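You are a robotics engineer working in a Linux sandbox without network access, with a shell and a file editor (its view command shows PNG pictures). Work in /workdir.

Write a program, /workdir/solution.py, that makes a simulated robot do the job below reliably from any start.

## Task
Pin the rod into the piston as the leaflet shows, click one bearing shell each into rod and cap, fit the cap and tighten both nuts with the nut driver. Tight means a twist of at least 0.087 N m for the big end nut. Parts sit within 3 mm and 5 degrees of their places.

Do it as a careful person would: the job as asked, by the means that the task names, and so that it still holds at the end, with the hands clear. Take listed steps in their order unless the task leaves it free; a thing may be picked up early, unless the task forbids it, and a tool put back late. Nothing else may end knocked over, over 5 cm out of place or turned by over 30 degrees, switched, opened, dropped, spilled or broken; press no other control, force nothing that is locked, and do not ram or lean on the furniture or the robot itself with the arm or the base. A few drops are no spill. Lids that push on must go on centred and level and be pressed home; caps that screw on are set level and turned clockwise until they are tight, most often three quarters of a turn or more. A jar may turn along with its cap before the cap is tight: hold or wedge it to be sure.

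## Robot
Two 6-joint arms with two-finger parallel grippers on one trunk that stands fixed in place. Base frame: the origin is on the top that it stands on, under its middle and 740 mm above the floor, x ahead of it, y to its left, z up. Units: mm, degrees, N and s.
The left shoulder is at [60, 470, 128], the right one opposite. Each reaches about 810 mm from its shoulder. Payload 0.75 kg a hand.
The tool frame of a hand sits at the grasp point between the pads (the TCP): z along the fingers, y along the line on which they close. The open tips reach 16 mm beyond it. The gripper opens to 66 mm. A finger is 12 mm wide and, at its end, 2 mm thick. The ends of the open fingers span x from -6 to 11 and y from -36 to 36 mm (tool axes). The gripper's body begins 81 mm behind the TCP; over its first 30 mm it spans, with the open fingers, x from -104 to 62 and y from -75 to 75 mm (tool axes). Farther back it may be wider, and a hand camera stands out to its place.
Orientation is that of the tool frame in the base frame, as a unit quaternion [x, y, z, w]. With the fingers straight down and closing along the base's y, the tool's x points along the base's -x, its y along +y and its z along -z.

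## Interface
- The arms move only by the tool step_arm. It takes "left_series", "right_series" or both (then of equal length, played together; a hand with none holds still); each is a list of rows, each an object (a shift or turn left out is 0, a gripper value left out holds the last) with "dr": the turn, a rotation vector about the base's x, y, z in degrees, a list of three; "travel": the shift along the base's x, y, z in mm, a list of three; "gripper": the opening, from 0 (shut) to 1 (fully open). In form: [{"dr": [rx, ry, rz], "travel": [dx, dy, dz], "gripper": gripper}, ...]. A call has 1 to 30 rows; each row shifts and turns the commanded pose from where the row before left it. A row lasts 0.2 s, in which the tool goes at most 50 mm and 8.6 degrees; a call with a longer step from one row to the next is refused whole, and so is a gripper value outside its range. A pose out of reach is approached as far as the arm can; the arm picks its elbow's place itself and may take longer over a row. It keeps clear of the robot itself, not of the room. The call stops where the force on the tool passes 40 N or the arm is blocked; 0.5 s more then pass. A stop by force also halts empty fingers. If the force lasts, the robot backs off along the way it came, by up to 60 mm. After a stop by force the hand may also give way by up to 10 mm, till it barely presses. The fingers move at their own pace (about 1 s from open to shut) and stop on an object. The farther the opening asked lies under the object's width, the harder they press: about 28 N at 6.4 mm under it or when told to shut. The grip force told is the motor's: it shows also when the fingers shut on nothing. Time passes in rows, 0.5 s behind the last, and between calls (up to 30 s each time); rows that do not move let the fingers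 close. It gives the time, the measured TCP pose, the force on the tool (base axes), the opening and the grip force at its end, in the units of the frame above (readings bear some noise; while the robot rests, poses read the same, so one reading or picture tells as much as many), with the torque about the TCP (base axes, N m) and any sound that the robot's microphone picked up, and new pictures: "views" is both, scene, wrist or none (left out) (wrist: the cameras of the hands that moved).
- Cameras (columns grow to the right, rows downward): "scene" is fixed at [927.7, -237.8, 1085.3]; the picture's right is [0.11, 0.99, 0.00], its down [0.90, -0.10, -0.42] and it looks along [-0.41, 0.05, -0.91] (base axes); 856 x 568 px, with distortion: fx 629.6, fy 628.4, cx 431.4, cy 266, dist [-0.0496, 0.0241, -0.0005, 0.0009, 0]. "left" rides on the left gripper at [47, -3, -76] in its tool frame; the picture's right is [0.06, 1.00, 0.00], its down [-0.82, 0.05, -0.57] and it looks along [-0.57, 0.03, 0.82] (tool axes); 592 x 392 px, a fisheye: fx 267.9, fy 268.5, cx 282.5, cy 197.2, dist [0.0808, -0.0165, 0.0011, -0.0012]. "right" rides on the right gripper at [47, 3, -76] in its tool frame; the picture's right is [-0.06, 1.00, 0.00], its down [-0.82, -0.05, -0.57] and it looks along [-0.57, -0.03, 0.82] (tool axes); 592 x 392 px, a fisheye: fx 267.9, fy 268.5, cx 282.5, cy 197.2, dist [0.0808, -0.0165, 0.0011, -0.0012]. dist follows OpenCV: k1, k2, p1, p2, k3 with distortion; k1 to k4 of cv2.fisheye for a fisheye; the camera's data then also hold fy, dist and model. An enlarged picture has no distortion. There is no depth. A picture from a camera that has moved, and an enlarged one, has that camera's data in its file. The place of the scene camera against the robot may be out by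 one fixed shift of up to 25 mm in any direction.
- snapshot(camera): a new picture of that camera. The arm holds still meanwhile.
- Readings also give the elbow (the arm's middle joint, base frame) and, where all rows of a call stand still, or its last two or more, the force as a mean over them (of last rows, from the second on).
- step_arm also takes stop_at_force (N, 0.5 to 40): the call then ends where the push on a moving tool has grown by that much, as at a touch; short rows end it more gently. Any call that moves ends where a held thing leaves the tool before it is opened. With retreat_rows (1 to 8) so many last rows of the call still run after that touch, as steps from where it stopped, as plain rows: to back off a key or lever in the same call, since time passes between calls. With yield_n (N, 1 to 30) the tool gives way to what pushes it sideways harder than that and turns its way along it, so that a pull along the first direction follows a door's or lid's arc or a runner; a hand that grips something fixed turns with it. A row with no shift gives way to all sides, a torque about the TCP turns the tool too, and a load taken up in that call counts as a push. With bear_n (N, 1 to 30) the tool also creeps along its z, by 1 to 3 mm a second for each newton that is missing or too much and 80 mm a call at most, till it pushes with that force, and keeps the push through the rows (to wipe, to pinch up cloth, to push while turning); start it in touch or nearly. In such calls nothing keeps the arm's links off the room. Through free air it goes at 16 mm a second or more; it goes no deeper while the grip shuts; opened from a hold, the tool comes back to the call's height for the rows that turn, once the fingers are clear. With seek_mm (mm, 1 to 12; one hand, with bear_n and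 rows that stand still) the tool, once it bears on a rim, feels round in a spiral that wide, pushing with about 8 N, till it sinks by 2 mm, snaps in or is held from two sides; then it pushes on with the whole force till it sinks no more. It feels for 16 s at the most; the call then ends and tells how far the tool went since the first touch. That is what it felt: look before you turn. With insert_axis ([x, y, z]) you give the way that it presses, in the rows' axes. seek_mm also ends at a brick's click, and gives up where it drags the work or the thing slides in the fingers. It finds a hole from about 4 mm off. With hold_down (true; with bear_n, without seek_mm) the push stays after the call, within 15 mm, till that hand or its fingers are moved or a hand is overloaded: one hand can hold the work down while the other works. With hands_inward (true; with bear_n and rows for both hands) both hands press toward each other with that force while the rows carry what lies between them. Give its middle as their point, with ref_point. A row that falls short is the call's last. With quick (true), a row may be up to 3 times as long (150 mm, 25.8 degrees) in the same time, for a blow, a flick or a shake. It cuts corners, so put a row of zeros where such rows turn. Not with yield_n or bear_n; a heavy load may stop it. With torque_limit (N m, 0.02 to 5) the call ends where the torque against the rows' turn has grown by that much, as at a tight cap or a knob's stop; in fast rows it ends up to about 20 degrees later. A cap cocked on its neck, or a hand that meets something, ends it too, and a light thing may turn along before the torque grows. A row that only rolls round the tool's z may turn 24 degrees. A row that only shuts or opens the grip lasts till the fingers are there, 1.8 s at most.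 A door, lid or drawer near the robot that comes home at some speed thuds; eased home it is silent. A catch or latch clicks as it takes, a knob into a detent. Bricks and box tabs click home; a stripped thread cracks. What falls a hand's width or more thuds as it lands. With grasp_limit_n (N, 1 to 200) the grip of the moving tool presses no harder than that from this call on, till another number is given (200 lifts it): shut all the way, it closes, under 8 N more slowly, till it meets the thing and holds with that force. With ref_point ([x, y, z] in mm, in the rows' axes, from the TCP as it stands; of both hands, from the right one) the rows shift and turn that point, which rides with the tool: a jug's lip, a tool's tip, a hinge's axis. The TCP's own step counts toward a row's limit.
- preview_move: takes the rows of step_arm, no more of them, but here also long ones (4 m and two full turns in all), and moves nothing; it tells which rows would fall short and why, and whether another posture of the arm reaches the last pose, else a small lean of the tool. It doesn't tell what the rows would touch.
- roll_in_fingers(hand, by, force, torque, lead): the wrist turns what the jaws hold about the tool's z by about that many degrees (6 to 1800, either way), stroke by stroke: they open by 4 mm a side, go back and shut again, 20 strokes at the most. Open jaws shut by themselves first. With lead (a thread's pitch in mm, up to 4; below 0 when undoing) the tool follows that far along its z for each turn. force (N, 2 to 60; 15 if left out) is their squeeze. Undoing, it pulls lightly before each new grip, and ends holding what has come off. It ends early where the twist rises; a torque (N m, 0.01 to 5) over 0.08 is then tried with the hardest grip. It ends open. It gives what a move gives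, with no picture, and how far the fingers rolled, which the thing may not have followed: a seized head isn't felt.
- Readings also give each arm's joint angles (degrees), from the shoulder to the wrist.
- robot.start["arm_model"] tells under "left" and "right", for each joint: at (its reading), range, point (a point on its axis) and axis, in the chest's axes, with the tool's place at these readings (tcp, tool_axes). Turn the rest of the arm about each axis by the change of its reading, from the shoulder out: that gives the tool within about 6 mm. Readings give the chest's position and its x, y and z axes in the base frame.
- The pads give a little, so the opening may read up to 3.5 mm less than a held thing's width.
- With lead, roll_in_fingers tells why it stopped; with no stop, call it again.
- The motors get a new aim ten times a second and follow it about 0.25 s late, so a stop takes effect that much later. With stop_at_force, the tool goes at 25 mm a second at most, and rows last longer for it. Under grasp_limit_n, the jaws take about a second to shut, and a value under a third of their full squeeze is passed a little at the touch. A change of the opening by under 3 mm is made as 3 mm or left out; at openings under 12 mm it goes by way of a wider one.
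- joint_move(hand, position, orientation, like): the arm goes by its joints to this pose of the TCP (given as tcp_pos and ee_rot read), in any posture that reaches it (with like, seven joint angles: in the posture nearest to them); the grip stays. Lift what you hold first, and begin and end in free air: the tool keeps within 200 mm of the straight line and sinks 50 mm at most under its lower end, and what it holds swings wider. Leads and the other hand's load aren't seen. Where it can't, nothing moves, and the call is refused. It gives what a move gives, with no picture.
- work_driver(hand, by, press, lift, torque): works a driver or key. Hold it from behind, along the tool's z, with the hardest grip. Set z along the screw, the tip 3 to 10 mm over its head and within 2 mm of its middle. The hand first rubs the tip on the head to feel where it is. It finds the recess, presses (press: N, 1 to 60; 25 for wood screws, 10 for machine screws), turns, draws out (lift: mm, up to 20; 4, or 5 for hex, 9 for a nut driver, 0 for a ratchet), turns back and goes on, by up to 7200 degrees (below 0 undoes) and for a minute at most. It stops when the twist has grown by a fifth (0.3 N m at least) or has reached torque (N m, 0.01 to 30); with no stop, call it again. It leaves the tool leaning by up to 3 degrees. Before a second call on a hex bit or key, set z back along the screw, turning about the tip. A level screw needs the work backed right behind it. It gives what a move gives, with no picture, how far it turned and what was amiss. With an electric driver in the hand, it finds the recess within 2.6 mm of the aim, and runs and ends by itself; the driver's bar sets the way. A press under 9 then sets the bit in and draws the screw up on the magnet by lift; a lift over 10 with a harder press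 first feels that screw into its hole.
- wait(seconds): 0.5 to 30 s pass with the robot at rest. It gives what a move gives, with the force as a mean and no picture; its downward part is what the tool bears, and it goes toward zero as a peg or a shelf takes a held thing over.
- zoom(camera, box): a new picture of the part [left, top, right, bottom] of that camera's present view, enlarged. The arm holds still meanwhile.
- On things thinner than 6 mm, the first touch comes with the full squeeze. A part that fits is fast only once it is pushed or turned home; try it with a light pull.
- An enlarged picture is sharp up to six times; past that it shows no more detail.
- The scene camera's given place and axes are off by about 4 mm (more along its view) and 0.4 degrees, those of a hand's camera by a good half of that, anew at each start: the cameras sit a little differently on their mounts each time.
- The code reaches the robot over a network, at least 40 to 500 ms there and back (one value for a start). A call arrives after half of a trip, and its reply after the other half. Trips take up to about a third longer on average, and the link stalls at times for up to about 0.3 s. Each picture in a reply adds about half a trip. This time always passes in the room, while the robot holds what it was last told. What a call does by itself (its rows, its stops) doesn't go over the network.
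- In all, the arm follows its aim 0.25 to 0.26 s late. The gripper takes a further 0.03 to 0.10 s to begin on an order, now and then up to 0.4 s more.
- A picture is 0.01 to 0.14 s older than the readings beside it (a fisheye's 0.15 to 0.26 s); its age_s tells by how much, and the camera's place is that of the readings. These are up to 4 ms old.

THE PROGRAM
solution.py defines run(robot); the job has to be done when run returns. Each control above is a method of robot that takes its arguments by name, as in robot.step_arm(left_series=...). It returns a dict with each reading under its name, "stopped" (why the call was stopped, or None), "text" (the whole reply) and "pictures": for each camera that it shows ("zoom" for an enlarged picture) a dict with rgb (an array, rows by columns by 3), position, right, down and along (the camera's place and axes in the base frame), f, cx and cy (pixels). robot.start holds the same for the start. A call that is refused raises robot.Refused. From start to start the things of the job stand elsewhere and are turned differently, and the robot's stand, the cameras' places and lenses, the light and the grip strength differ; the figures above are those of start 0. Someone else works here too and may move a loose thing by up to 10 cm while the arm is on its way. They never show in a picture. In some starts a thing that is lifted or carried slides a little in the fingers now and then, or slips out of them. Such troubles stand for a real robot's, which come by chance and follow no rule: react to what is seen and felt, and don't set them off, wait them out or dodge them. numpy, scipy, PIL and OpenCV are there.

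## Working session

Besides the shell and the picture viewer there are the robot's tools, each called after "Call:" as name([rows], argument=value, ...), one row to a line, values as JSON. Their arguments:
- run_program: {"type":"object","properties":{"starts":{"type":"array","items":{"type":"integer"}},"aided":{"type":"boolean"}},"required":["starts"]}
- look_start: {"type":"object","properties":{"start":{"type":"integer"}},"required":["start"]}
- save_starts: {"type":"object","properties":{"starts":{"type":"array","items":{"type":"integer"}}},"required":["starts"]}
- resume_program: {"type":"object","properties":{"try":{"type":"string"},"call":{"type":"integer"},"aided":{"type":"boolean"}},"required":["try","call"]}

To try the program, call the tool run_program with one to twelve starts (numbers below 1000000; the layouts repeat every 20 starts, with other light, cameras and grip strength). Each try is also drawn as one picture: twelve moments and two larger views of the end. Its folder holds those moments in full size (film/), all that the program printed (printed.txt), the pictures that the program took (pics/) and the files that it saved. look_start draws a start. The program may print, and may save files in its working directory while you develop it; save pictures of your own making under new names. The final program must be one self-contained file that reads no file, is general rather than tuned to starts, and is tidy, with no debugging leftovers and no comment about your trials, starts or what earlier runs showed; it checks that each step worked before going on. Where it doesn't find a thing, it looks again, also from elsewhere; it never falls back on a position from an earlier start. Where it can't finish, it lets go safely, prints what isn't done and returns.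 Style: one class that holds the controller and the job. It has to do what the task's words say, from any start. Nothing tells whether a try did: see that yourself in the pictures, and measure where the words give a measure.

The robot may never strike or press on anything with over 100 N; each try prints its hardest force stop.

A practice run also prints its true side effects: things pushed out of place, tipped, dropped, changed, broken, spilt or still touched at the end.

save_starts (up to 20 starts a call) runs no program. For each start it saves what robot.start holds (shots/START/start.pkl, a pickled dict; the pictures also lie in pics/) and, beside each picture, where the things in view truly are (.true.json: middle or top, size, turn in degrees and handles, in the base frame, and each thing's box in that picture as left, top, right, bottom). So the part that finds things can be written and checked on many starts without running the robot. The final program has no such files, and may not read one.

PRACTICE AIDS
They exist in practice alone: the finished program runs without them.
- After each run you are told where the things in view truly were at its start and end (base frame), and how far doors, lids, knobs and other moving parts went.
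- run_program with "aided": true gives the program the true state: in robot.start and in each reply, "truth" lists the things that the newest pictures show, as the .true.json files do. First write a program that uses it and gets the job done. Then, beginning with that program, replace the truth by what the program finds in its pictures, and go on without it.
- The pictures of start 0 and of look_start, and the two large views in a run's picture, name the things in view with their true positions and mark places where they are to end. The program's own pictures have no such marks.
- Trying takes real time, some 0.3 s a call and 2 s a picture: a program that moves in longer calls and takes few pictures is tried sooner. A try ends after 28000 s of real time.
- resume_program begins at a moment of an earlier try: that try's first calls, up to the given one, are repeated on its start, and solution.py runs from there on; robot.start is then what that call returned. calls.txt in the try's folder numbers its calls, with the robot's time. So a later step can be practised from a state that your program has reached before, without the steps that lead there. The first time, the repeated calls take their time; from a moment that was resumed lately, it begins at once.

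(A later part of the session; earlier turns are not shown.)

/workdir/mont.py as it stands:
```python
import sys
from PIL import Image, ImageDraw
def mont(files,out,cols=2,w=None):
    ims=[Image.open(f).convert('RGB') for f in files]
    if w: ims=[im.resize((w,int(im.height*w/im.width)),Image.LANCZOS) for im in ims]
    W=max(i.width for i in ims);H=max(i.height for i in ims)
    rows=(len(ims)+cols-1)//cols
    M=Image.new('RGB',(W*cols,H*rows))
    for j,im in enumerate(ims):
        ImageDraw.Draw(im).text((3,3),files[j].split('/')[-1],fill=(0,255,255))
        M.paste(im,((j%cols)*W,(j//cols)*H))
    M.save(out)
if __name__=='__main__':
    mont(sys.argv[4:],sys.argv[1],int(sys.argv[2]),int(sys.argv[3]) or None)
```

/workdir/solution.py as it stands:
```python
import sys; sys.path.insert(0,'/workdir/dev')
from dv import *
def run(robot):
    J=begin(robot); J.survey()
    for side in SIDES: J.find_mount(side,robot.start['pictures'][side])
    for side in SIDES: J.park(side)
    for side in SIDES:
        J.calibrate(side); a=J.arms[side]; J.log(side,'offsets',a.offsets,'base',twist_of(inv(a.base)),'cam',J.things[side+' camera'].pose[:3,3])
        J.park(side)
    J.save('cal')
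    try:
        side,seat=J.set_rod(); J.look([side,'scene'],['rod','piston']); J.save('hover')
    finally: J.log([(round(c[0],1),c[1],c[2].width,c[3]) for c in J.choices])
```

```bash
cd /workdir; cut -c1-220 runs/018_start0/log.txt
```

```text
[5 t13] look ['left camera'] ok {'board': (0.87, 509), 'piston': (0.78, 66), 'pin': (0.6, 6), 'shell 1': (1.0, 2), 'driver': (0.69, 51), 'cap': (0.95, 105)} 0.2s
[5 t13]       left [ 4.53 -5.04 -2.08  0.22  1.07  2.55]
[7 t17] look ['left camera'] ok {'board': (0.91, 584), 'piston': (0.81, 118), 'pin': (0.91, 10), 'driver': (0.71, 40), 'cap': (0.96, 101)} 0.1s
[7 t17]       left [ 2.18 -0.84  2.58  1.3   1.83  1.55]
[9 t21] look ['left camera'] ok {'board': (0.89, 602), 'piston': (0.73, 86), 'driver': (0.7, 53), 'cap': (0.95, 115), 'rod': (0.79, 19)} 0.0s
[9 t21]       left [-0.28  0.55  1.17 -0.06  0.08 -0.15]
[11 t23] look ['left camera'] ok {'board': (0.87, 588), 'piston': (0.75, 92), 'pin': (1.0, 1), 'driver': (0.73, 64), 'cap': (0.94, 129), 'rod': (1.0, 1)} 0.0s
[11 t23]       left [-0.24 -0.3   0.1  -0.03 -0.07  0.04]
[11 t23] left offsets [ 0.39  0.19 -0.32 -2.84  0.86  5.63] base [550.89  22.83  -0.54  -0.1    0.04  -0.12] cam [ 47.91  -5.17 -76.49]
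[14 t31] look ['right camera'] ok {'board': (0.82, 542), 'shell 2': (0.78, 54), 'piston': (0.76, 28), 'pin': (0.72, 23), 'shell 1': (0.85, 40), 'driver': (0.7, 21), 'cap': (0.68, 13), 'rod': (0.89, 167)} 0.2s
[14 t31]       right [ 7.2  -1.46 -4.62 -2.16  1.1  -1.2 ]
[16 t34] look ['right camera'] ok {'board': (0.82, 541), 'shell 2': (0.72, 68), 'pin': (0.55, 11), 'shell 1': (0.79, 48), 'driver': (0.91, 30), 'cap': (0.74, 26), 'rod': (0.89, 182)} 0.1s
[16 t34]       right [-0.65 -0.6   0.05  0.05 -0.31  0.  ]
[18 t41] look ['right camera'] ok {'board': (0.87, 698), 'shell 2': (0.89, 41), 'piston': (0.71, 113), 'pin': (0.86, 6), 'shell 1': (0.73, 11), 'cap': (0.83, 10), 'rod': (0.84, 199)} 0.1s
[18 t41]       right [-1.34 -0.56  0.24  0.18 -0.03  0.05]
[20 t43] look ['right camera'] ok {'board': (0.87, 721), 'shell 2': (0.9, 45), 'piston': (0.69, 123), 'shell 1': (1.0, 4), 'driver': (0.5, 3), 'cap': (0.81, 63), 'rod': (0.89, 167)} 0.0s
[20 t43]       right [ 0.07  0.12  0.32 -0.03  0.01  0.06]
[20 t43] right offsets [ 0.01  0.1   0.04  0.69  2.12 -1.76] base [545.2   32.96  -1.21  -0.03  -0.01   0.26] cam [ 46.09   2.1  -74.69]
[21 t48] checkpoint cal
[23 t54] look ['right camera'] ok {'board': (0.8, 524), 'rod': (0.93, 252)} 0.1s
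[23 t54]       rod [-0.   -0.43  0.15 -0.08  0.09  0.01]
[23 t54]       right [ 0.58 -0.27  0.02  0.01  0.04 -0.21]
[25 t56] look ['right camera'] ok {'board': (0.82, 450), 'rod': (0.88, 206)} 0.0s
[26 t57] settle right 0.36 in 1
[27 t59] fingers right 0 -> 19.8 force 28.3
[30 t61] look ['right camera'] ok {'board': (0.87, 411), 'rod': (0.71, 194)} 0.4s
[30 t61]       rod [-0.25 -0.2  -0.27  0.72 -0.34  0.02]
[30 t61]       right [-0.08  0.14 -0.38 -0.06  0.    0.39]
[34 t72] look ['left camera'] ok {'board': (0.95, 81), 'rod': (0.83, 313)} 0.1s
[34 t72]       right [-0.17  0.1   0.28  0.01  0.05 -0.  ]
[34 t72]       left [ 0.3   0.5   1.03 -0.29  0.29  0.45]
[36 t74] look ['left camera'] ok {'board': (0.88, 51), 'rod': (0.78, 306)} 0.0s
[36 t74]       left [ 0.37 -0.15  0.2   0.03  0.15  0.04]
[39 t78] settle left 0.89 in 3
[40 t79] fingers left 0 -> 20.6 force 27.8
[41 t80] fingers right 32 -> 31.8 force 0.0
[44 t85] look ['left camera'] ok {'board': (0.8, 37), 'rod': (0.81, 277)} 0.1s
[44 t85]       rod [ 0.12 -0.03  0.04  0.08  0.26 -0.32]
[44 t85]       left [ 0.29  0.26 -0.06 -0.12  0.11  0.03]
[47 t88] look ['left camera', 'scene camera'] ok {'board': (0.89, 1227), 'piston': (0.82, 396), 'rod': (0.85, 825)} 0.2s
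[47 t88]       left [ 0.08 -0.02  0.93 -0.15  0.03  0.04]
[47 t88] checkpoint hover
[47 t88] [(np.float64(252.4), 'left', 21.5, np.int64(5)), (np.float64(5669.5), 'left', 20, np.int64(51)), (np.float64(155.6), 'right', 21.5, np.int64(56)), (np.float64(25.8), 'right', 20, np.int64(32))]
```

View /workdir/runs/018_start0/film.png

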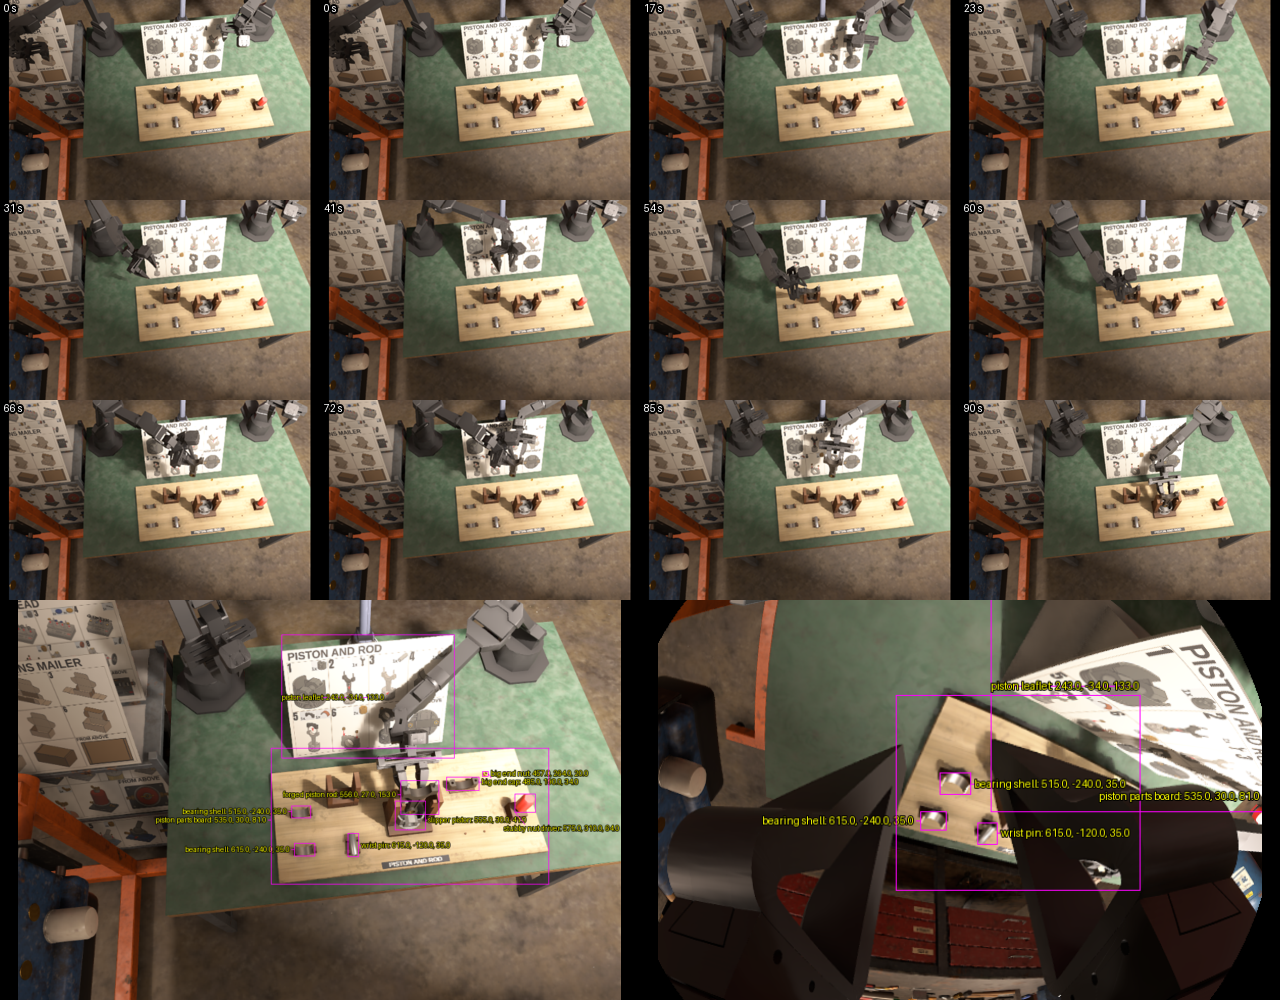

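```bash
cd /workdir; r=runs/018_start0; python mont.py pics/m.png 2 900 $r/look_0030_right.jpg $r/look_0036_left.jpg $r/look_0047_left.jpg $r/look_0047_scene.jpg
```

```text
(no output)
```

View /workdir/pics/m.png

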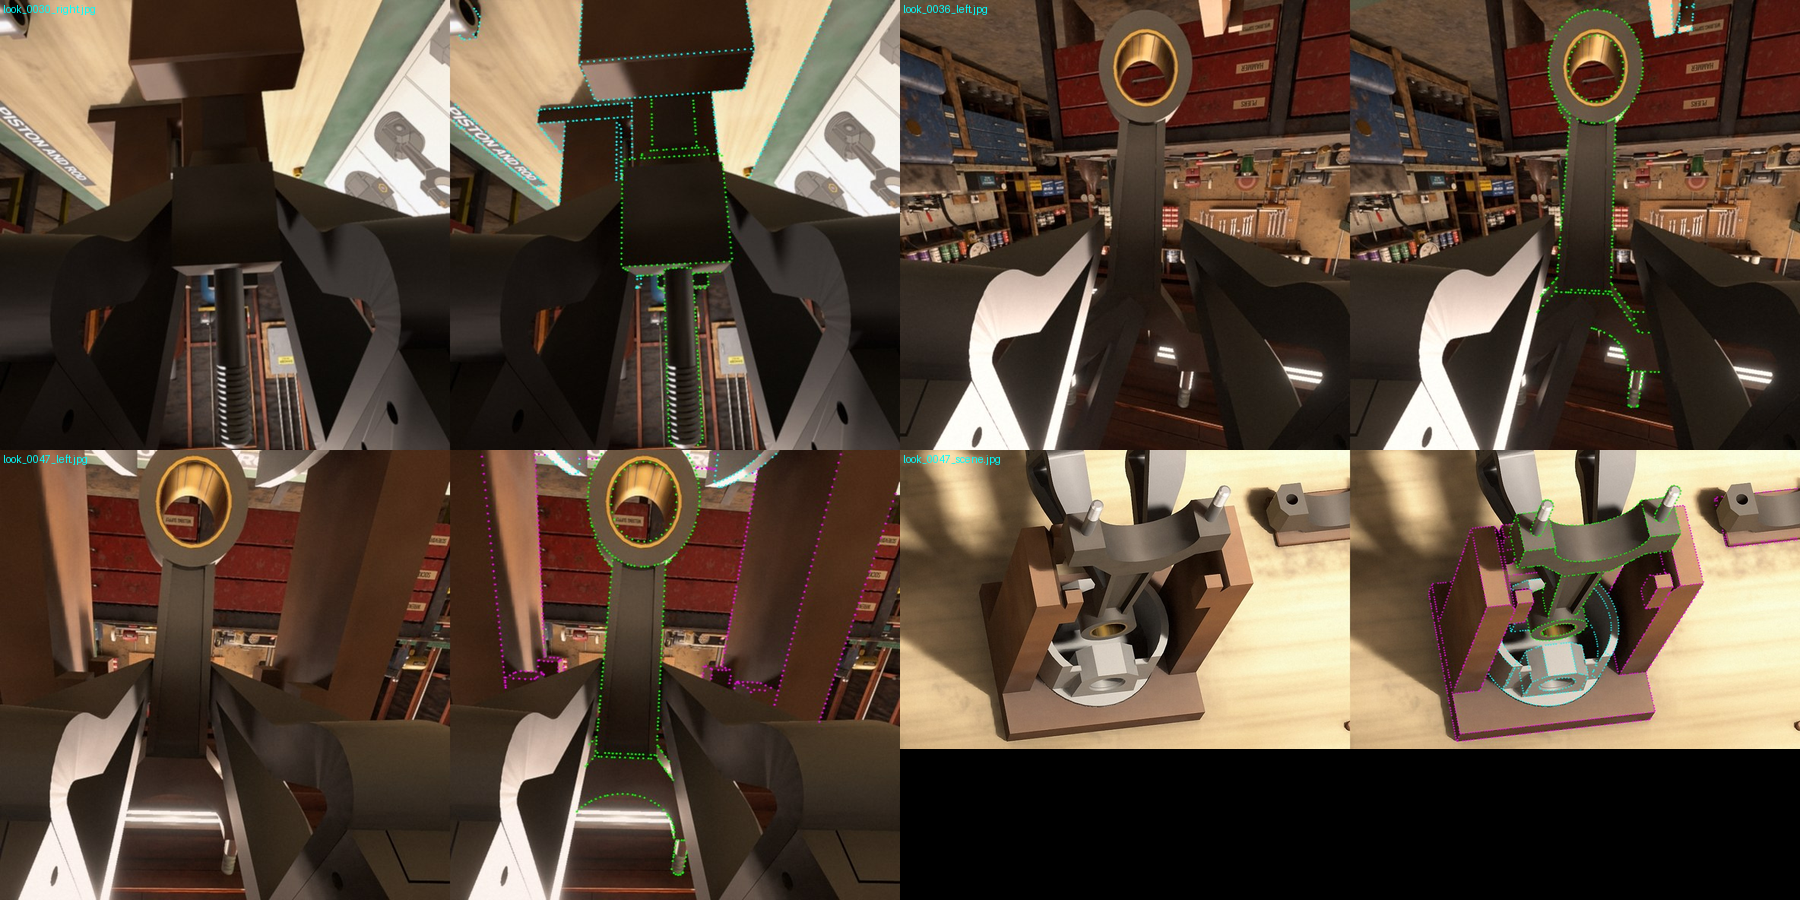

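```bash
cd /workdir && ls src dev && wc -l src/* && cat build.py
```

```text
dev:
__pycache__
an1.py
an2.py
an3.py
ba.py
ba1.py
ba2.py
cams0.pkl
cams1.pkl
cams1b.pkl
core.py
dv.py
err_0.pkl
err_13.pkl
err_5.pkl
fing.pkl
fing.py
fit2.pkl
geo.py
kin.py
plot.py
pmodel.py
rec.py
s1.py
study.py
t_arm.py
t_ctl.py
t_ctl2.py
t_ctl3.py
t_ctl4.py
t_ctl5.py
t_err.py
t_err2.py
t_fing.py
t_mount.py
t_noise.py
t_scene.py
t_set.py
t_set2.py
t_set3.py
t_set4.py
t_zoom.py
tools.py
tri0.py
tri1.py
tri2.py
x1.py
x2.py
x3.py
x_collect.py
x_creep.py

src:
a_geometry.py
b_models.py
c_fit.py
d_arm.py
e_job.py
f_steps.py
  267 src/a_geometry.py
  182 src/b_models.py
  169 src/c_fit.py
  215 src/d_arm.py
  391 src/e_job.py
  112 src/f_steps.py
 1336 total
"""python build.py [final | SCRIPT]: concatenates src into dev/core.py; solution.py is the final file or a dev stub"""
import sys,glob
src=''.join(open(f).read() for f in sorted(glob.glob('/workdir/src/*.py')))
open('/workdir/dev/core.py','w').write(src)
if len(sys.argv)>1:
    open('/workdir/solution.py','w').write(src if sys.argv[1]=='final' else "import sys; sys.path.insert(0,'/workdir/dev')\n"+open(f'/workdir/dev/{sys.argv[1]}.py').read())
```

```bash
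cd /workdir && cat src/a_geometry.py src/b_models.py
```

```text
import functools
import itertools
from types import SimpleNamespace as Record

import cv2
import numpy as np
from scipy.linalg import block_diag
from scipy.ndimage import maximum_filter
from scipy.spatial.transform import Rotation

X, Y, Z = np.eye(3)


# ---------------------------------------------------------------- poses

def pose(shift=(0, 0, 0), turn=(0, 0, 0)):
    """A 4 x 4 pose from a shift (mm) and a rotation vector (degrees)."""
    out = np.eye(4)
    out[:3, :3] = cv2.Rodrigues(np.radians(np.asarray(turn, float)))[0]
    out[:3, 3] = shift
    return out


def frame(origin, x, y, z):
    out = np.eye(4)
    out[:3] = np.array([x, y, z, origin], float).T
    return out


def inv(T):
    out = np.eye(4)
    out[:3, :3] = T[:3, :3].T
    out[:3, 3] = -T[:3, :3].T @ T[:3, 3]
    return out


def apply(T, points):
    return np.asarray(points, float) @ T[:3, :3].T + T[:3, 3]


def turn_of(T):
    """The rotation vector of a pose, in degrees."""
    return Rotation.from_matrix(T[:3, :3]).as_rotvec(degrees=True)


def twist_of(T):
    """The six numbers from which pose() makes T."""
    return np.r_[T[:3, 3], turn_of(T)]


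def unit(v):
    v = np.asarray(v, float)
    return v / np.maximum(np.linalg.norm(v, axis=-1, keepdims=True), 1e-12)


def norm(v):
    return float(np.linalg.norm(v))


# ---------------------------------------------------------------- shapes

def loft(rings, step=1.5, bare=(), crease=24):
    """A solid through rings of corners: its faces as triangles and points along its edges.

    Rings listed in bare give no edges; edges flatter than crease degrees count as outline only.
    """
    rings = np.array(rings, float)
    along = rings[-1].mean(0) - rings[0].mean(0)
    middle = rings[len(rings) // 2]
    if np.cross(middle, np.roll(middle, -1, 0)).sum(0) @ along < 0:
        rings = rings[:, ::-1]
    ahead = np.roll(rings, -1, 1)
    sides = unit(np.cross(ahead[1:] - rings[:-1], rings[1:] - ahead[:-1]))
    count = rings.shape[1]
    ends = [sign * unit(np.cross(rings[k], ahead[k]).sum(0)) for k, sign in ((0, -1), (-1, 1))]
    normals = np.concatenate([[np.tile(ends[0], (count, 1))], sides, [np.tile(ends[1], (count, 1))]])
    hubs = [np.tile(rings[k].mean(0), (count, 1)) for k in (0, -1)]
    triangles = np.concatenate([
        np.stack([rings[:-1], ahead[:-1], ahead[1:]], 2).reshape(-1, 3, 3),
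        np.stack([rings[:-1], ahead[1:], rings[1:]], 2).reshape(-1, 3, 3),
        np.stack([hubs[0], ahead[0], rings[0]], 1), np.stack([hubs[1], rings[-1], ahead[-1]], 1)])
    facing = np.concatenate([sides.reshape(-1, 3)] * 2 + [normals[0], normals[-1]])
    shown = [k for k in range(len(rings)) if k not in bare]
    edges = np.concatenate([
        np.stack([rings, ahead, normals[:-1], normals[1:]], 2)[shown].reshape(-1, 4, 3),
        np.stack([rings[:-1], rings[1:], sides, np.roll(sides, 1, 1)], 2).reshape(-1, 4, 3)])
    return edge_points(edges, step, crease, triangles, facing)


def edge_points(edges, step, crease, triangles=np.zeros((0, 3, 3)), facing=np.zeros((0, 3))):
    """A shape from edges given as start, end and the normals of the two faces that meet there."""
    counts = np.maximum(1, np.round(np.linalg.norm(edges[:, 1] - edges[:, 0], axis=1) / step)).astype(int)
    a, b, left, right = np.repeat(edges, counts, 0).transpose(1, 0, 2)
    share = np.concatenate([(np.arange(n) + 0.5) / n for n in counts])[:, None]
    return Record(points=a + (b - a) * share, tangents=unit(b - a), left=left, right=right,
                  sharp=(left * right).sum(1) < np.cos(np.radians(crease)),
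                  triangles=triangles, facing=facing)


def lift(outline, axis, height):
    """Flat corners as points in the plane at this height along axis 0, 1 or 2."""
    return np.insert(np.asarray(outline, float), axis, height, axis=1)


def prism(outline, axis, low, high, **options):
    return loft([lift(outline, axis, low), lift(outline, axis, high)], **options)


def rectangle(u0, u1, v0, v1):
    return np.array([(u0, v0), (u1, v0), (u1, v1), (u0, v1)], float)


def block(x0, x1, y0, y1, z0, z1, **options):
    return prism(rectangle(x0, x1, y0, y1), 2, z0, z1, **options)


def arc(radius, start=0, end=360, count=32, centre=(0, 0)):
    angles = np.radians(np.linspace(start, end, count, endpoint=abs(end - start) < 360))
    return np.c_[np.cos(angles), np.sin(angles)] * radius + centre


def lathe(profile, axis, centre=(0, 0), count=32, **options):
    """A turned solid from (radius, height) pairs."""
    return loft([lift(arc(r, count=count, centre=centre), axis, h) for r, h in profile], **options)


def marking(outline, axis, height, side, step=1.5):
    """A closed line on a face, such as the rim of a hole."""
    ring = lift(outline, axis, height)
    normal = np.tile(np.eye(3)[axis] * side, (len(ring), 1))
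    shape = edge_points(np.stack([ring, np.roll(ring, -1, 0), normal, normal], 1), step, 0)
    shape.sharp[:] = True
    return shape


def moved(T, shape):
    R = T[:3, :3].T
    return Record(points=apply(T, shape.points), tangents=shape.tangents @ R, left=shape.left @ R,
                  right=shape.right @ R, sharp=shape.sharp, triangles=apply(T, shape.triangles),
                  facing=shape.facing @ R)


def joined(shapes):
    return Record(**{key: np.concatenate([vars(s)[key] for s in shapes]) for key in vars(shapes[0])})


def trimmed(shape, keep):
    """The same solid with only some of its edge points."""
    return Record(**{key: value if key in ("triangles", "facing") else value[keep]
                     for key, value in vars(shape).items()})


# ---------------------------------------------------------------- pictures

def camera_pose(picture):
    T = frame(picture["position"], picture["right"], picture["down"], picture["along"])
    u, _, v = np.linalg.svd(T[:3, :3])
    T[:3, :3] = u @ v
    return T


def project(picture, points):
    """Pixels of points given in the camera's axes."""
    points = np.asarray(points, float).reshape(-1, 3)
    depth = np.maximum(points[:, 2:], 1e-3)
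    flat = points[:, :2] / depth
    k = picture.get("dist")
    if picture.get("model") == "fisheye":
        r = np.maximum(np.linalg.norm(flat, axis=1, keepdims=True), 1e-9)
        a = np.arctan(r)
        flat = flat / r * a * (1 + k[0] * a ** 2 + k[1] * a ** 4 + k[2] * a ** 6 + k[3] * a ** 8)
    elif k is not None:
        r2 = np.minimum((flat ** 2).sum(1, keepdims=True), 2.0)
        x, y = flat[:, :1], flat[:, 1:]
        flat = (flat * (1 + k[0] * r2 + k[1] * r2 ** 2 + k[4] * r2 ** 3)
                + np.c_[2 * k[2] * x * y + k[3] * (r2 + 2 * x * x), k[2] * (r2 + 2 * y * y) + 2 * k[3] * x * y])
    return flat * [picture["f"], picture.get("fy", picture["f"])] + [picture["cx"], picture["cy"]]


def rays(picture, pixels):
    """Unit directions, in the camera's axes, of pixels."""
    pixels = np.asarray(pixels, float).reshape(-1, 1, 2)
    K = np.array([[picture["f"], 0, picture["cx"]], [0, picture.get("fy", picture["f"]), picture["cy"]], [0, 0, 1]])
    k = np.asarray(picture.get("dist", np.zeros(5)), float)
    undo = cv2.fisheye.undistortPoints if picture.get("model") == "fisheye" else cv2.undistortPoints
    flat = undo(pixels, K, k).reshape(-1, 2)
    return unit(np.c_[flat, np.ones(len(flat))])


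def hidden(points, solids, slack=0.6):
    """Which points lie behind one of the solids, all given in the camera's axes."""
    distance = np.linalg.norm(points, axis=1)
    way = (points / distance[:, None]).astype(np.float32)
    out = np.zeros(len(points), bool)
    for triangles, facing in solids:
        offset = (triangles[:, 0] * facing).sum(1)
        front = (offset < -1e-6) & (triangles[:, :, 2].max(1) > 0)
        if not front.any():
            continue
        corners, facing, offset = triangles[front], facing[front], offset[front]
        centre = corners.reshape(-1, 3).mean(0)
        radius = np.linalg.norm(corners - centre, axis=2).max()
        near = np.nonzero(np.linalg.norm(np.cross(way, centre), axis=1) < radius)[0]
        walls = np.cross(corners, np.roll(corners, -1, 1))
        volume = (walls[:, 0] * corners[:, 2]).sum(1)
        walls = (walls * np.sign(volume)[:, None, None]).astype(np.float32)
        w = way[near]
        i, j = np.nonzero((w @ walls[:, 0].T > 0) & (w @ walls[:, 1].T > 0) & (w @ walls[:, 2].T > 0))
        reach = offset[j] / np.minimum((w[i] * facing[j]).sum(1), -1e-9)
        crossings = -np.sign(volume[j]) * (reach < distance[near[i]] - slack)
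        out[near] |= np.bincount(i, crossings, len(near)) > 0.5
    return out


def visible_edges(picture, camera, bodies, spacing=4.0):
    """For each (shape, pose), the numbers of its edge points that the picture should show."""
    height, width = picture["rgb"].shape[:2]
    back = inv(camera)
    local = [back @ T for _, T in bodies]
    solids = [(apply(L, s.triangles), s.facing @ L[:3, :3].T) for (s, _), L in zip(bodies, local)]
    out = []
    for (shape, _), L in zip(bodies, local):
        sight = unit(shape.points - inv(L)[:3, 3])
        a, b = (sight * shape.left).sum(1), (sight * shape.right).sum(1)
        index = np.nonzero((a * b < 0) | shape.sharp & (np.minimum(a, b) < 0))[0]
        points = apply(L, shape.points[index])
        pixels = project(picture, points)
        keep = ((points[:, 2] > 8) & (unit(points)[:, 2] > 0.47) & (pixels > 4).all(1)
                & (pixels < [width - 5, height - 5]).all(1)
                & (np.abs((sight[index] * shape.tangents[index]).sum(1)) < 0.97))
        index, points, pixels = index[keep], points[keep], pixels[keep]
        keep = ~hidden(points, solids)
        index, pixels = index[keep], pixels[keep]
        out.append(index[np.unique((pixels // spacing) @ [1, 4096], return_index=True)[1]])
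    return out


def edge_pixels(picture, L, shape, index):
    """Pixels and picture normals of a shape's edge points, at pose L in the camera's axes."""
    pixels = project(picture, apply(L, shape.points[index]))
    along = unit(project(picture, apply(L, shape.points[index] + 0.05 * shape.tangents[index])) - pixels)
    return pixels, np.c_[-along[:, 1], along[:, 0]]


def edge_image(picture):
    """The picture as the edge search reads it: dark tones lifted, lightly smoothed."""
    if "tones" not in picture:
        picture["tones"] = cv2.GaussianBlur(16 * np.sqrt(picture["rgb"].astype(np.float32) + 6), (0, 0), 0.7)
    return picture["tones"]


def edge_candidates(picture, pixels, normals, reach, count=4):
    """The strongest edges across each point: their offsets along the normal, and strengths."""
    offsets = np.arange(-reach - 2, reach + 3, dtype=np.float32)
    along = np.c_[normals[:, 1], -normals[:, 0]]
    profile = 0
    for side in (-2.0, -1.0, 0.0, 1.0, 2.0):
        at = ((pixels + side * along)[:, None] + offsets[None, :, None] * normals[:, None]).astype(np.float32)
        profile = profile + cv2.remap(edge_image(picture), at[..., 0], at[..., 1], cv2.INTER_LINEAR,
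                                      borderMode=cv2.BORDER_REPLICATE) / 5
    slope = np.sqrt(((profile[:, 2:] - profile[:, :-2]) ** 2).mean(2)) / 2
    before, at, after = slope[:, :-2], slope[:, 1:-1], slope[:, 2:]
    peaks = np.where((at >= before) & (at > after), at, 0)
    best = np.argsort(-peaks, 1)[:, :count]
    shift = (before - after) / np.minimum(2 * (before - 2 * at + after), -1e-6)
    return (np.take_along_axis(shift.clip(-0.5, 0.5), best, 1) + best - reach,
            np.take_along_axis(peaks, best, 1))


# ---------------------------------------------------------------- the things of the job
# The world is the board's frame: its origin lies on the table under the piston's axis, x runs along
# the wrist pin away from the robot and y along the board towards the nut driver.

BOARD_TOP, PIN_HEIGHT, ROD_LENGTH, STUD_Y, STUD_TOP, CAP_BOSS, NUT_HEIGHT = 15.0, 46.0, 120.0, 31.0, 31.0, 24.0, 9.0
HOMES = {"piston": (0, 0, 0), "rod": (-70, -160, 151.6), "pin": (60, -150, 34.5), "cap": (-70, 160, 48),
         "shell 1": (60, -270, 46.5), "shell 2": (-40, -270, 46.5), "driver": (20, 280, BOARD_TOP)}


def both_sides(outline):
    outline = np.array(outline, float)
    return np.r_[outline, (outline * [-1, 1])[::-1]]


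def mirrored(boxes, axis):
    """Boxes (x0, x1, y0, y1, z0, z1) together with their mirror images."""
    boxes = np.array(boxes, float).reshape(-1, 3, 2)
    images = boxes.copy()
    images[:, axis] = -boxes[:, axis, ::-1]
    return np.r_[boxes, images].reshape(-1, 6)


def shifted(boxes, x, y):
    return np.array(boxes, float).reshape(-1, 6) + [x, x, y, y, 0, 0]


def blind(shape):
    """A solid that only hides what lies behind it."""
    return trimmed(shape, np.zeros(len(shape.points), bool))


def model(shapes, boxes):
    """What a thing looks like, and the boxes that the hands keep out of."""
    return Record(shape=joined(shapes), boxes=np.array(boxes, float).reshape(-1, 6))


def board_model():
    def vee(width, mouth, top, bottom):
        return [(width, BOARD_TOP), (width, top), (mouth, top), (0, bottom), (-mouth, top), (-width, top),
                (-width, BOARD_TOP)]

    def at(name, *shapes):
        return moved(pose((*HOMES[name][:2], 0)), joined(shapes))

    shapes = [prism(rectangle(-170, 130, -340, 340), 2, 0, 13.5, step=4, bare=(0,)),
              marking(rectangle(108.8, 125, -85, 85), 2, 15.2, 1, step=3), block(-46, 46, -56, 56, 15, 29)]
    for s in (-1, 1):
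        shapes.append(prism(np.array([(40.2, 29), (56, 29), (56, 161), (44, 161), (40.2, 153)]) * [s, 1], 0, -22, 22))
        shapes += [prism(np.array([(11.2, 133), (22, 133), (22, 161), (15, 161), (11.2, 153)]) * [t, 1],
                         1, s * 32, s * 40.2) for t in (-1, 1)]
        shapes += [at("rod", block(-20.8, 20.8, s * 27.1, s * 39.7, 15, 129.3)),
                   at("pin", prism(vee(16.4, 8.3, 31, 23), 0, s * 12, s * 20))]
    shapes += [at("rod", block(-20.8, 20.8, -27.1, 27.1, 15, 42.7)), at("cap", block(-15.8, 15.8, -34.9, 34.9, 15, 18.3)),
               at("driver", block(-20, 20, -20, 20, 15, 45), marking(arc(8.65), 2, 45, 1))]
    shapes += [at(name, prism(vee(29.3, 21.2, 37, 16), 0, -6, 6)) for name in ("shell 1", "shell 2")]
    boxes = [[(-900, 900, -1200, 1200, -100, 0), (-170, 130, -340, 340, 0, 15), (-46, 46, -56, 56, 0, 29),
              (57, 63, 137, 143, 0, 20), (57, 63, 187, 193, 0, 20)],
             mirrored([(-22, 22, 40.2, 56, 0, 161), *mirrored([(11.2, 22, 32, 45, 133, 161)], 0)], 1),
             shifted([*mirrored([(-21, 21, 27, 40, 0, 130)], 1), (-21, 21, -40, 40, 0, 43)], *HOMES["rod"][:2]),
             shifted(mirrored([(12, 20, -16.4, 16.4, 0, 31)], 0), *HOMES["pin"][:2]),
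             shifted((-16, 16, -35, 35, 0, 19), *HOMES["cap"][:2]),
             shifted((-20, 20, -20, 20, 0, 45), *HOMES["driver"][:2])]
    boxes += [shifted((-6, 6, -29.3, 29.3, 0, 37), *HOMES[name][:2]) for name in ("shell 1", "shell 2")]
    return model(shapes, np.concatenate(boxes))


def piston_model():
    shapes = [lathe([(36, 15), (36, 30)], 2, count=48)]
    for s in (-1, 1):
        shapes += [prism(both_sides([(16, 30), (16, 55), (8, 62)]), 0, s * 10.8, s * 29),
                   marking(arc(10.15, centre=(0, PIN_HEIGHT)), 0, s * 29, s),
                   marking(arc(9.1, centre=(0, PIN_HEIGHT)), 0, s * 10.8, -s),
                   prism(np.r_[arc(36, 50, 130, 11), arc(31.8, 130, 50, 11)] * [1, s], 2, 30, 67)]
    return model(shapes, [(-36, 36, -25, 25, 15, 30), *mirrored([(10.8, 29, -16, 16, 15, 62)], 0),
                          *mirrored([(-23, 23, 22, 36, 15, 67)], 1)])


def rod_model():
    """Its origin is the middle of the big end; z runs along the studs and x along the bores."""
    big_end = np.r_[[(12, -40.1), (26.3, -21.7), (39, -21.7), (39, 0)], arc(23.5, 0, -180, 25),
                    [(-39, 0), (-39, -21.7), (-26.3, -21.7), (-12, -40.1)]]
    shapes = [prism(big_end, 0, -10, 10, step=1), prism(both_sides([(12, -40.1), (8.1, -106.9)]), 0, -7, 7),
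              lathe([(15.5, -10), (15.5, 10)], 0, (0, -ROD_LENGTH), step=1)]
    for s in (-1, 1):
        shapes += [lathe([(3, 0), (3, STUD_TOP - 1), (2, STUD_TOP)], 2, (0, s * STUD_Y), 16, step=0.7, crease=50),
                   marking(arc(9.1, centre=(0, -ROD_LENGTH)), 0, s * 10, s)]
    return model(shapes, [(-10, 10, -15.5, 15.5, -135.5, -104.5), (-7, 7, -11, 11, -105, -40),
                          (-10, 10, -22, 22, -40, -22),
                          *mirrored([(-10, 10, 22, 39, -22, 0), (-3, 3, 28, 34, 0, STUD_TOP)], 1)])


def cap_model():
    """Its origin is the middle of its bore; z points out of the split face."""
    arch = prism(np.r_[[(17.5, -29), (21.6, -24), (23.51, -24)], arc(23.5, 0, -180, 25),
                       [(-23.51, -24), (-21.6, -24), (-17.5, -29)]], 0, -10, 10, step=1)
    shapes = [trimmed(arch, (np.abs(arch.points[:, 1]) < 23.2) | (arch.points[:, 2] > -3))]
    for s in (-1, 1):
        boss = prism(both_sides([(10, 23.5), (10, 34.9), (5.9, 39)]) * [1, s], 2, -CAP_BOSS, 0, step=1)
        hole = arc(3.45, count=16, centre=(0, s * STUD_Y))
        shapes += [trimmed(boss, np.abs(boss.points[:, 1]) > 23.8), marking(hole, 2, 0, 1), marking(hole, 2, -CAP_BOSS, -1)]
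    return model(shapes, [(-10, 10, -21, 21, -29, -22), *mirrored([(-10, 10, 21, 39, -CAP_BOSS, 0)], 1)])


def shell_model():
    """It lies in its frame as the cap does."""
    return model([prism(np.r_[arc(23.4, 0, -180, 25), arc(21.9, -180, 0, 25)], 0, -10.4, 10.4, step=1)],
                 [(-10.4, 10.4, -15, 15, -23.4, -21.9), *mirrored([(-10.4, 10.4, 17, 23.4, -16, 0)], 1)])


def pin_model():
    return model([lathe([(7.6, -28), (9, -25.75), (9, 25.75), (7.6, 28)], 0, step=1, crease=50)]
                 + [marking(arc(5.43), 0, s * 28, s) for s in (-1, 1)], (-28, 28, -9, 9, -9, 9))


def hexagon(across, height):
    """Its flats face along x."""
    return lift(arc(across / np.sqrt(3), 30, 390, 6), 2, height)


def nut_model():
    return model([loft([hexagon(10, 0), hexagon(10, NUT_HEIGHT)], step=0.5),
                  marking(arc(3.1, count=24), 2, NUT_HEIGHT, 1, step=0.5)], (-5, 5, -5.5, 5.5, 0, NUT_HEIGHT))


def driver_model():
    """Its origin is the mouth of the socket; z runs up to the handle."""
    return model([loft([hexagon(22, 39), hexagon(27.7, 43.6), hexagon(27.7, 93.5), hexagon(22, 98)], crease=50),
                  lathe([(4, 14), (4, 39)], 2), lathe([(7.5, 0), (7.5, 14)], 2, step=1)],
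                 [(-14, 14, -15.5, 15.5, 39, 98), (-7.5, 7.5, -7.5, 7.5, 0, 39)])


def leaflet_model():
    """Its frame lies in its face: the origin is the middle of the foot edge and z runs up the page."""
    card = block(-2, 0, -210, 210, 0, 304, step=6)
    return model([trimmed(card, card.points[:, 0] > -0.5), marking(rectangle(-202, 202, 7, 273), 0, 0.1, 1, step=8)],
                 [(-8, 0, -210, 210, 0, 304), (-90, 0, -210, 210, 0, 130)])


LEAFLET_LEAN = pose((96, 0, 1), (0, -29.5, 0))


# ---------------------------------------------------------------- the hand, in the tool's axes

PAD = np.array([3.3, 0, 16.1])
FINGER_SECTIONS = [(16.1, -1.6, 8.2, 0, 0.8), (0, -7.3, 11.3, 1.7, 7.1), (-25, -16.4, 16.4, 4.3, 19.7),
                   (-40, -21.8, 19, 5.8, 26), (-46, -24, 24, 6.4, 42), (-76, -30, 22, 9, 42)]
FINGER_EDGES = [((8.23, 0.05, 16.43), (-1.6, -0.19, 15.83)), ((-1.6, -0.19, 15.83), (-19.2, 4.72, -32.8)),
                ((9.48, -0.06, 13.9), (15.86, 17.55, -20.9)), ((1.7, 1.9, -2.2), (-10.5, 5.24, -36.3)),
                ((2.1, 1.86, -1.8), (6.01, 4.0, -22.6)), ((9.0, 0.5, 12.3), (15.3, 4.08, -20.9))]
PALM_BOXES = np.array([(-22, 22, -76, 76, -111, -76), (34, 63, -17, 17, -98, -66), (-119, -60, -28, 28, -146, -89),
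                       (-62, 36, -26, 26, -200, -105)], float)
CAMERA_MOUNTS = {"left": pose((47.1, -2.8, -75.5), (-28.07, -26.4, 83.6)),
                 "right": pose((46.94, 2.83, -76.07), (-26.84, -28.52, 90.2))}


def finger_rings(gap, side):
    return np.array([lift(rectangle(x0, x1, side * (gap / 2 + y0), side * (gap / 2 + y1)), 2, z)
                     for z, x0, x1, y0, y1 in FINGER_SECTIONS])


def hand_boxes(gap):
    fingers = [(b[1], b[2], gap / 2 + a[3], gap / 2 + b[4], b[0], a[0])
               for a, b in zip(FINGER_SECTIONS, FINGER_SECTIONS[1:])]
    return np.r_[PALM_BOXES, mirrored(fingers, 1)]


@functools.cache
def hand_shape(gap):
    """The hand as something that hides things."""
    return blind(joined([loft(finger_rings(gap, s) * [1.04, 1, 1] + [0, 0, 0.6], step=99) for s in (-1, 1)]
                        + [block(*box, step=99) for box in PALM_BOXES[[0, 2, 3]]]))


def finger_lines(gap):
    """The edges of the fingers that the hand's own camera always sees."""
    lines = np.array([(np.array(line) + [0, gap / 2, 0]) * [1, s, 1] for line in FINGER_EDGES for s in (-1, 1)])
    shape = edge_points(np.concatenate([lines, np.tile(X, (len(lines), 2, 1))], 1), 1.0, 0)
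    shape.left = shape.right = unit(CAMERA_MOUNTS["left"][:3, 3] - shape.points)
    shape.sharp[:] = True
    return shape
```

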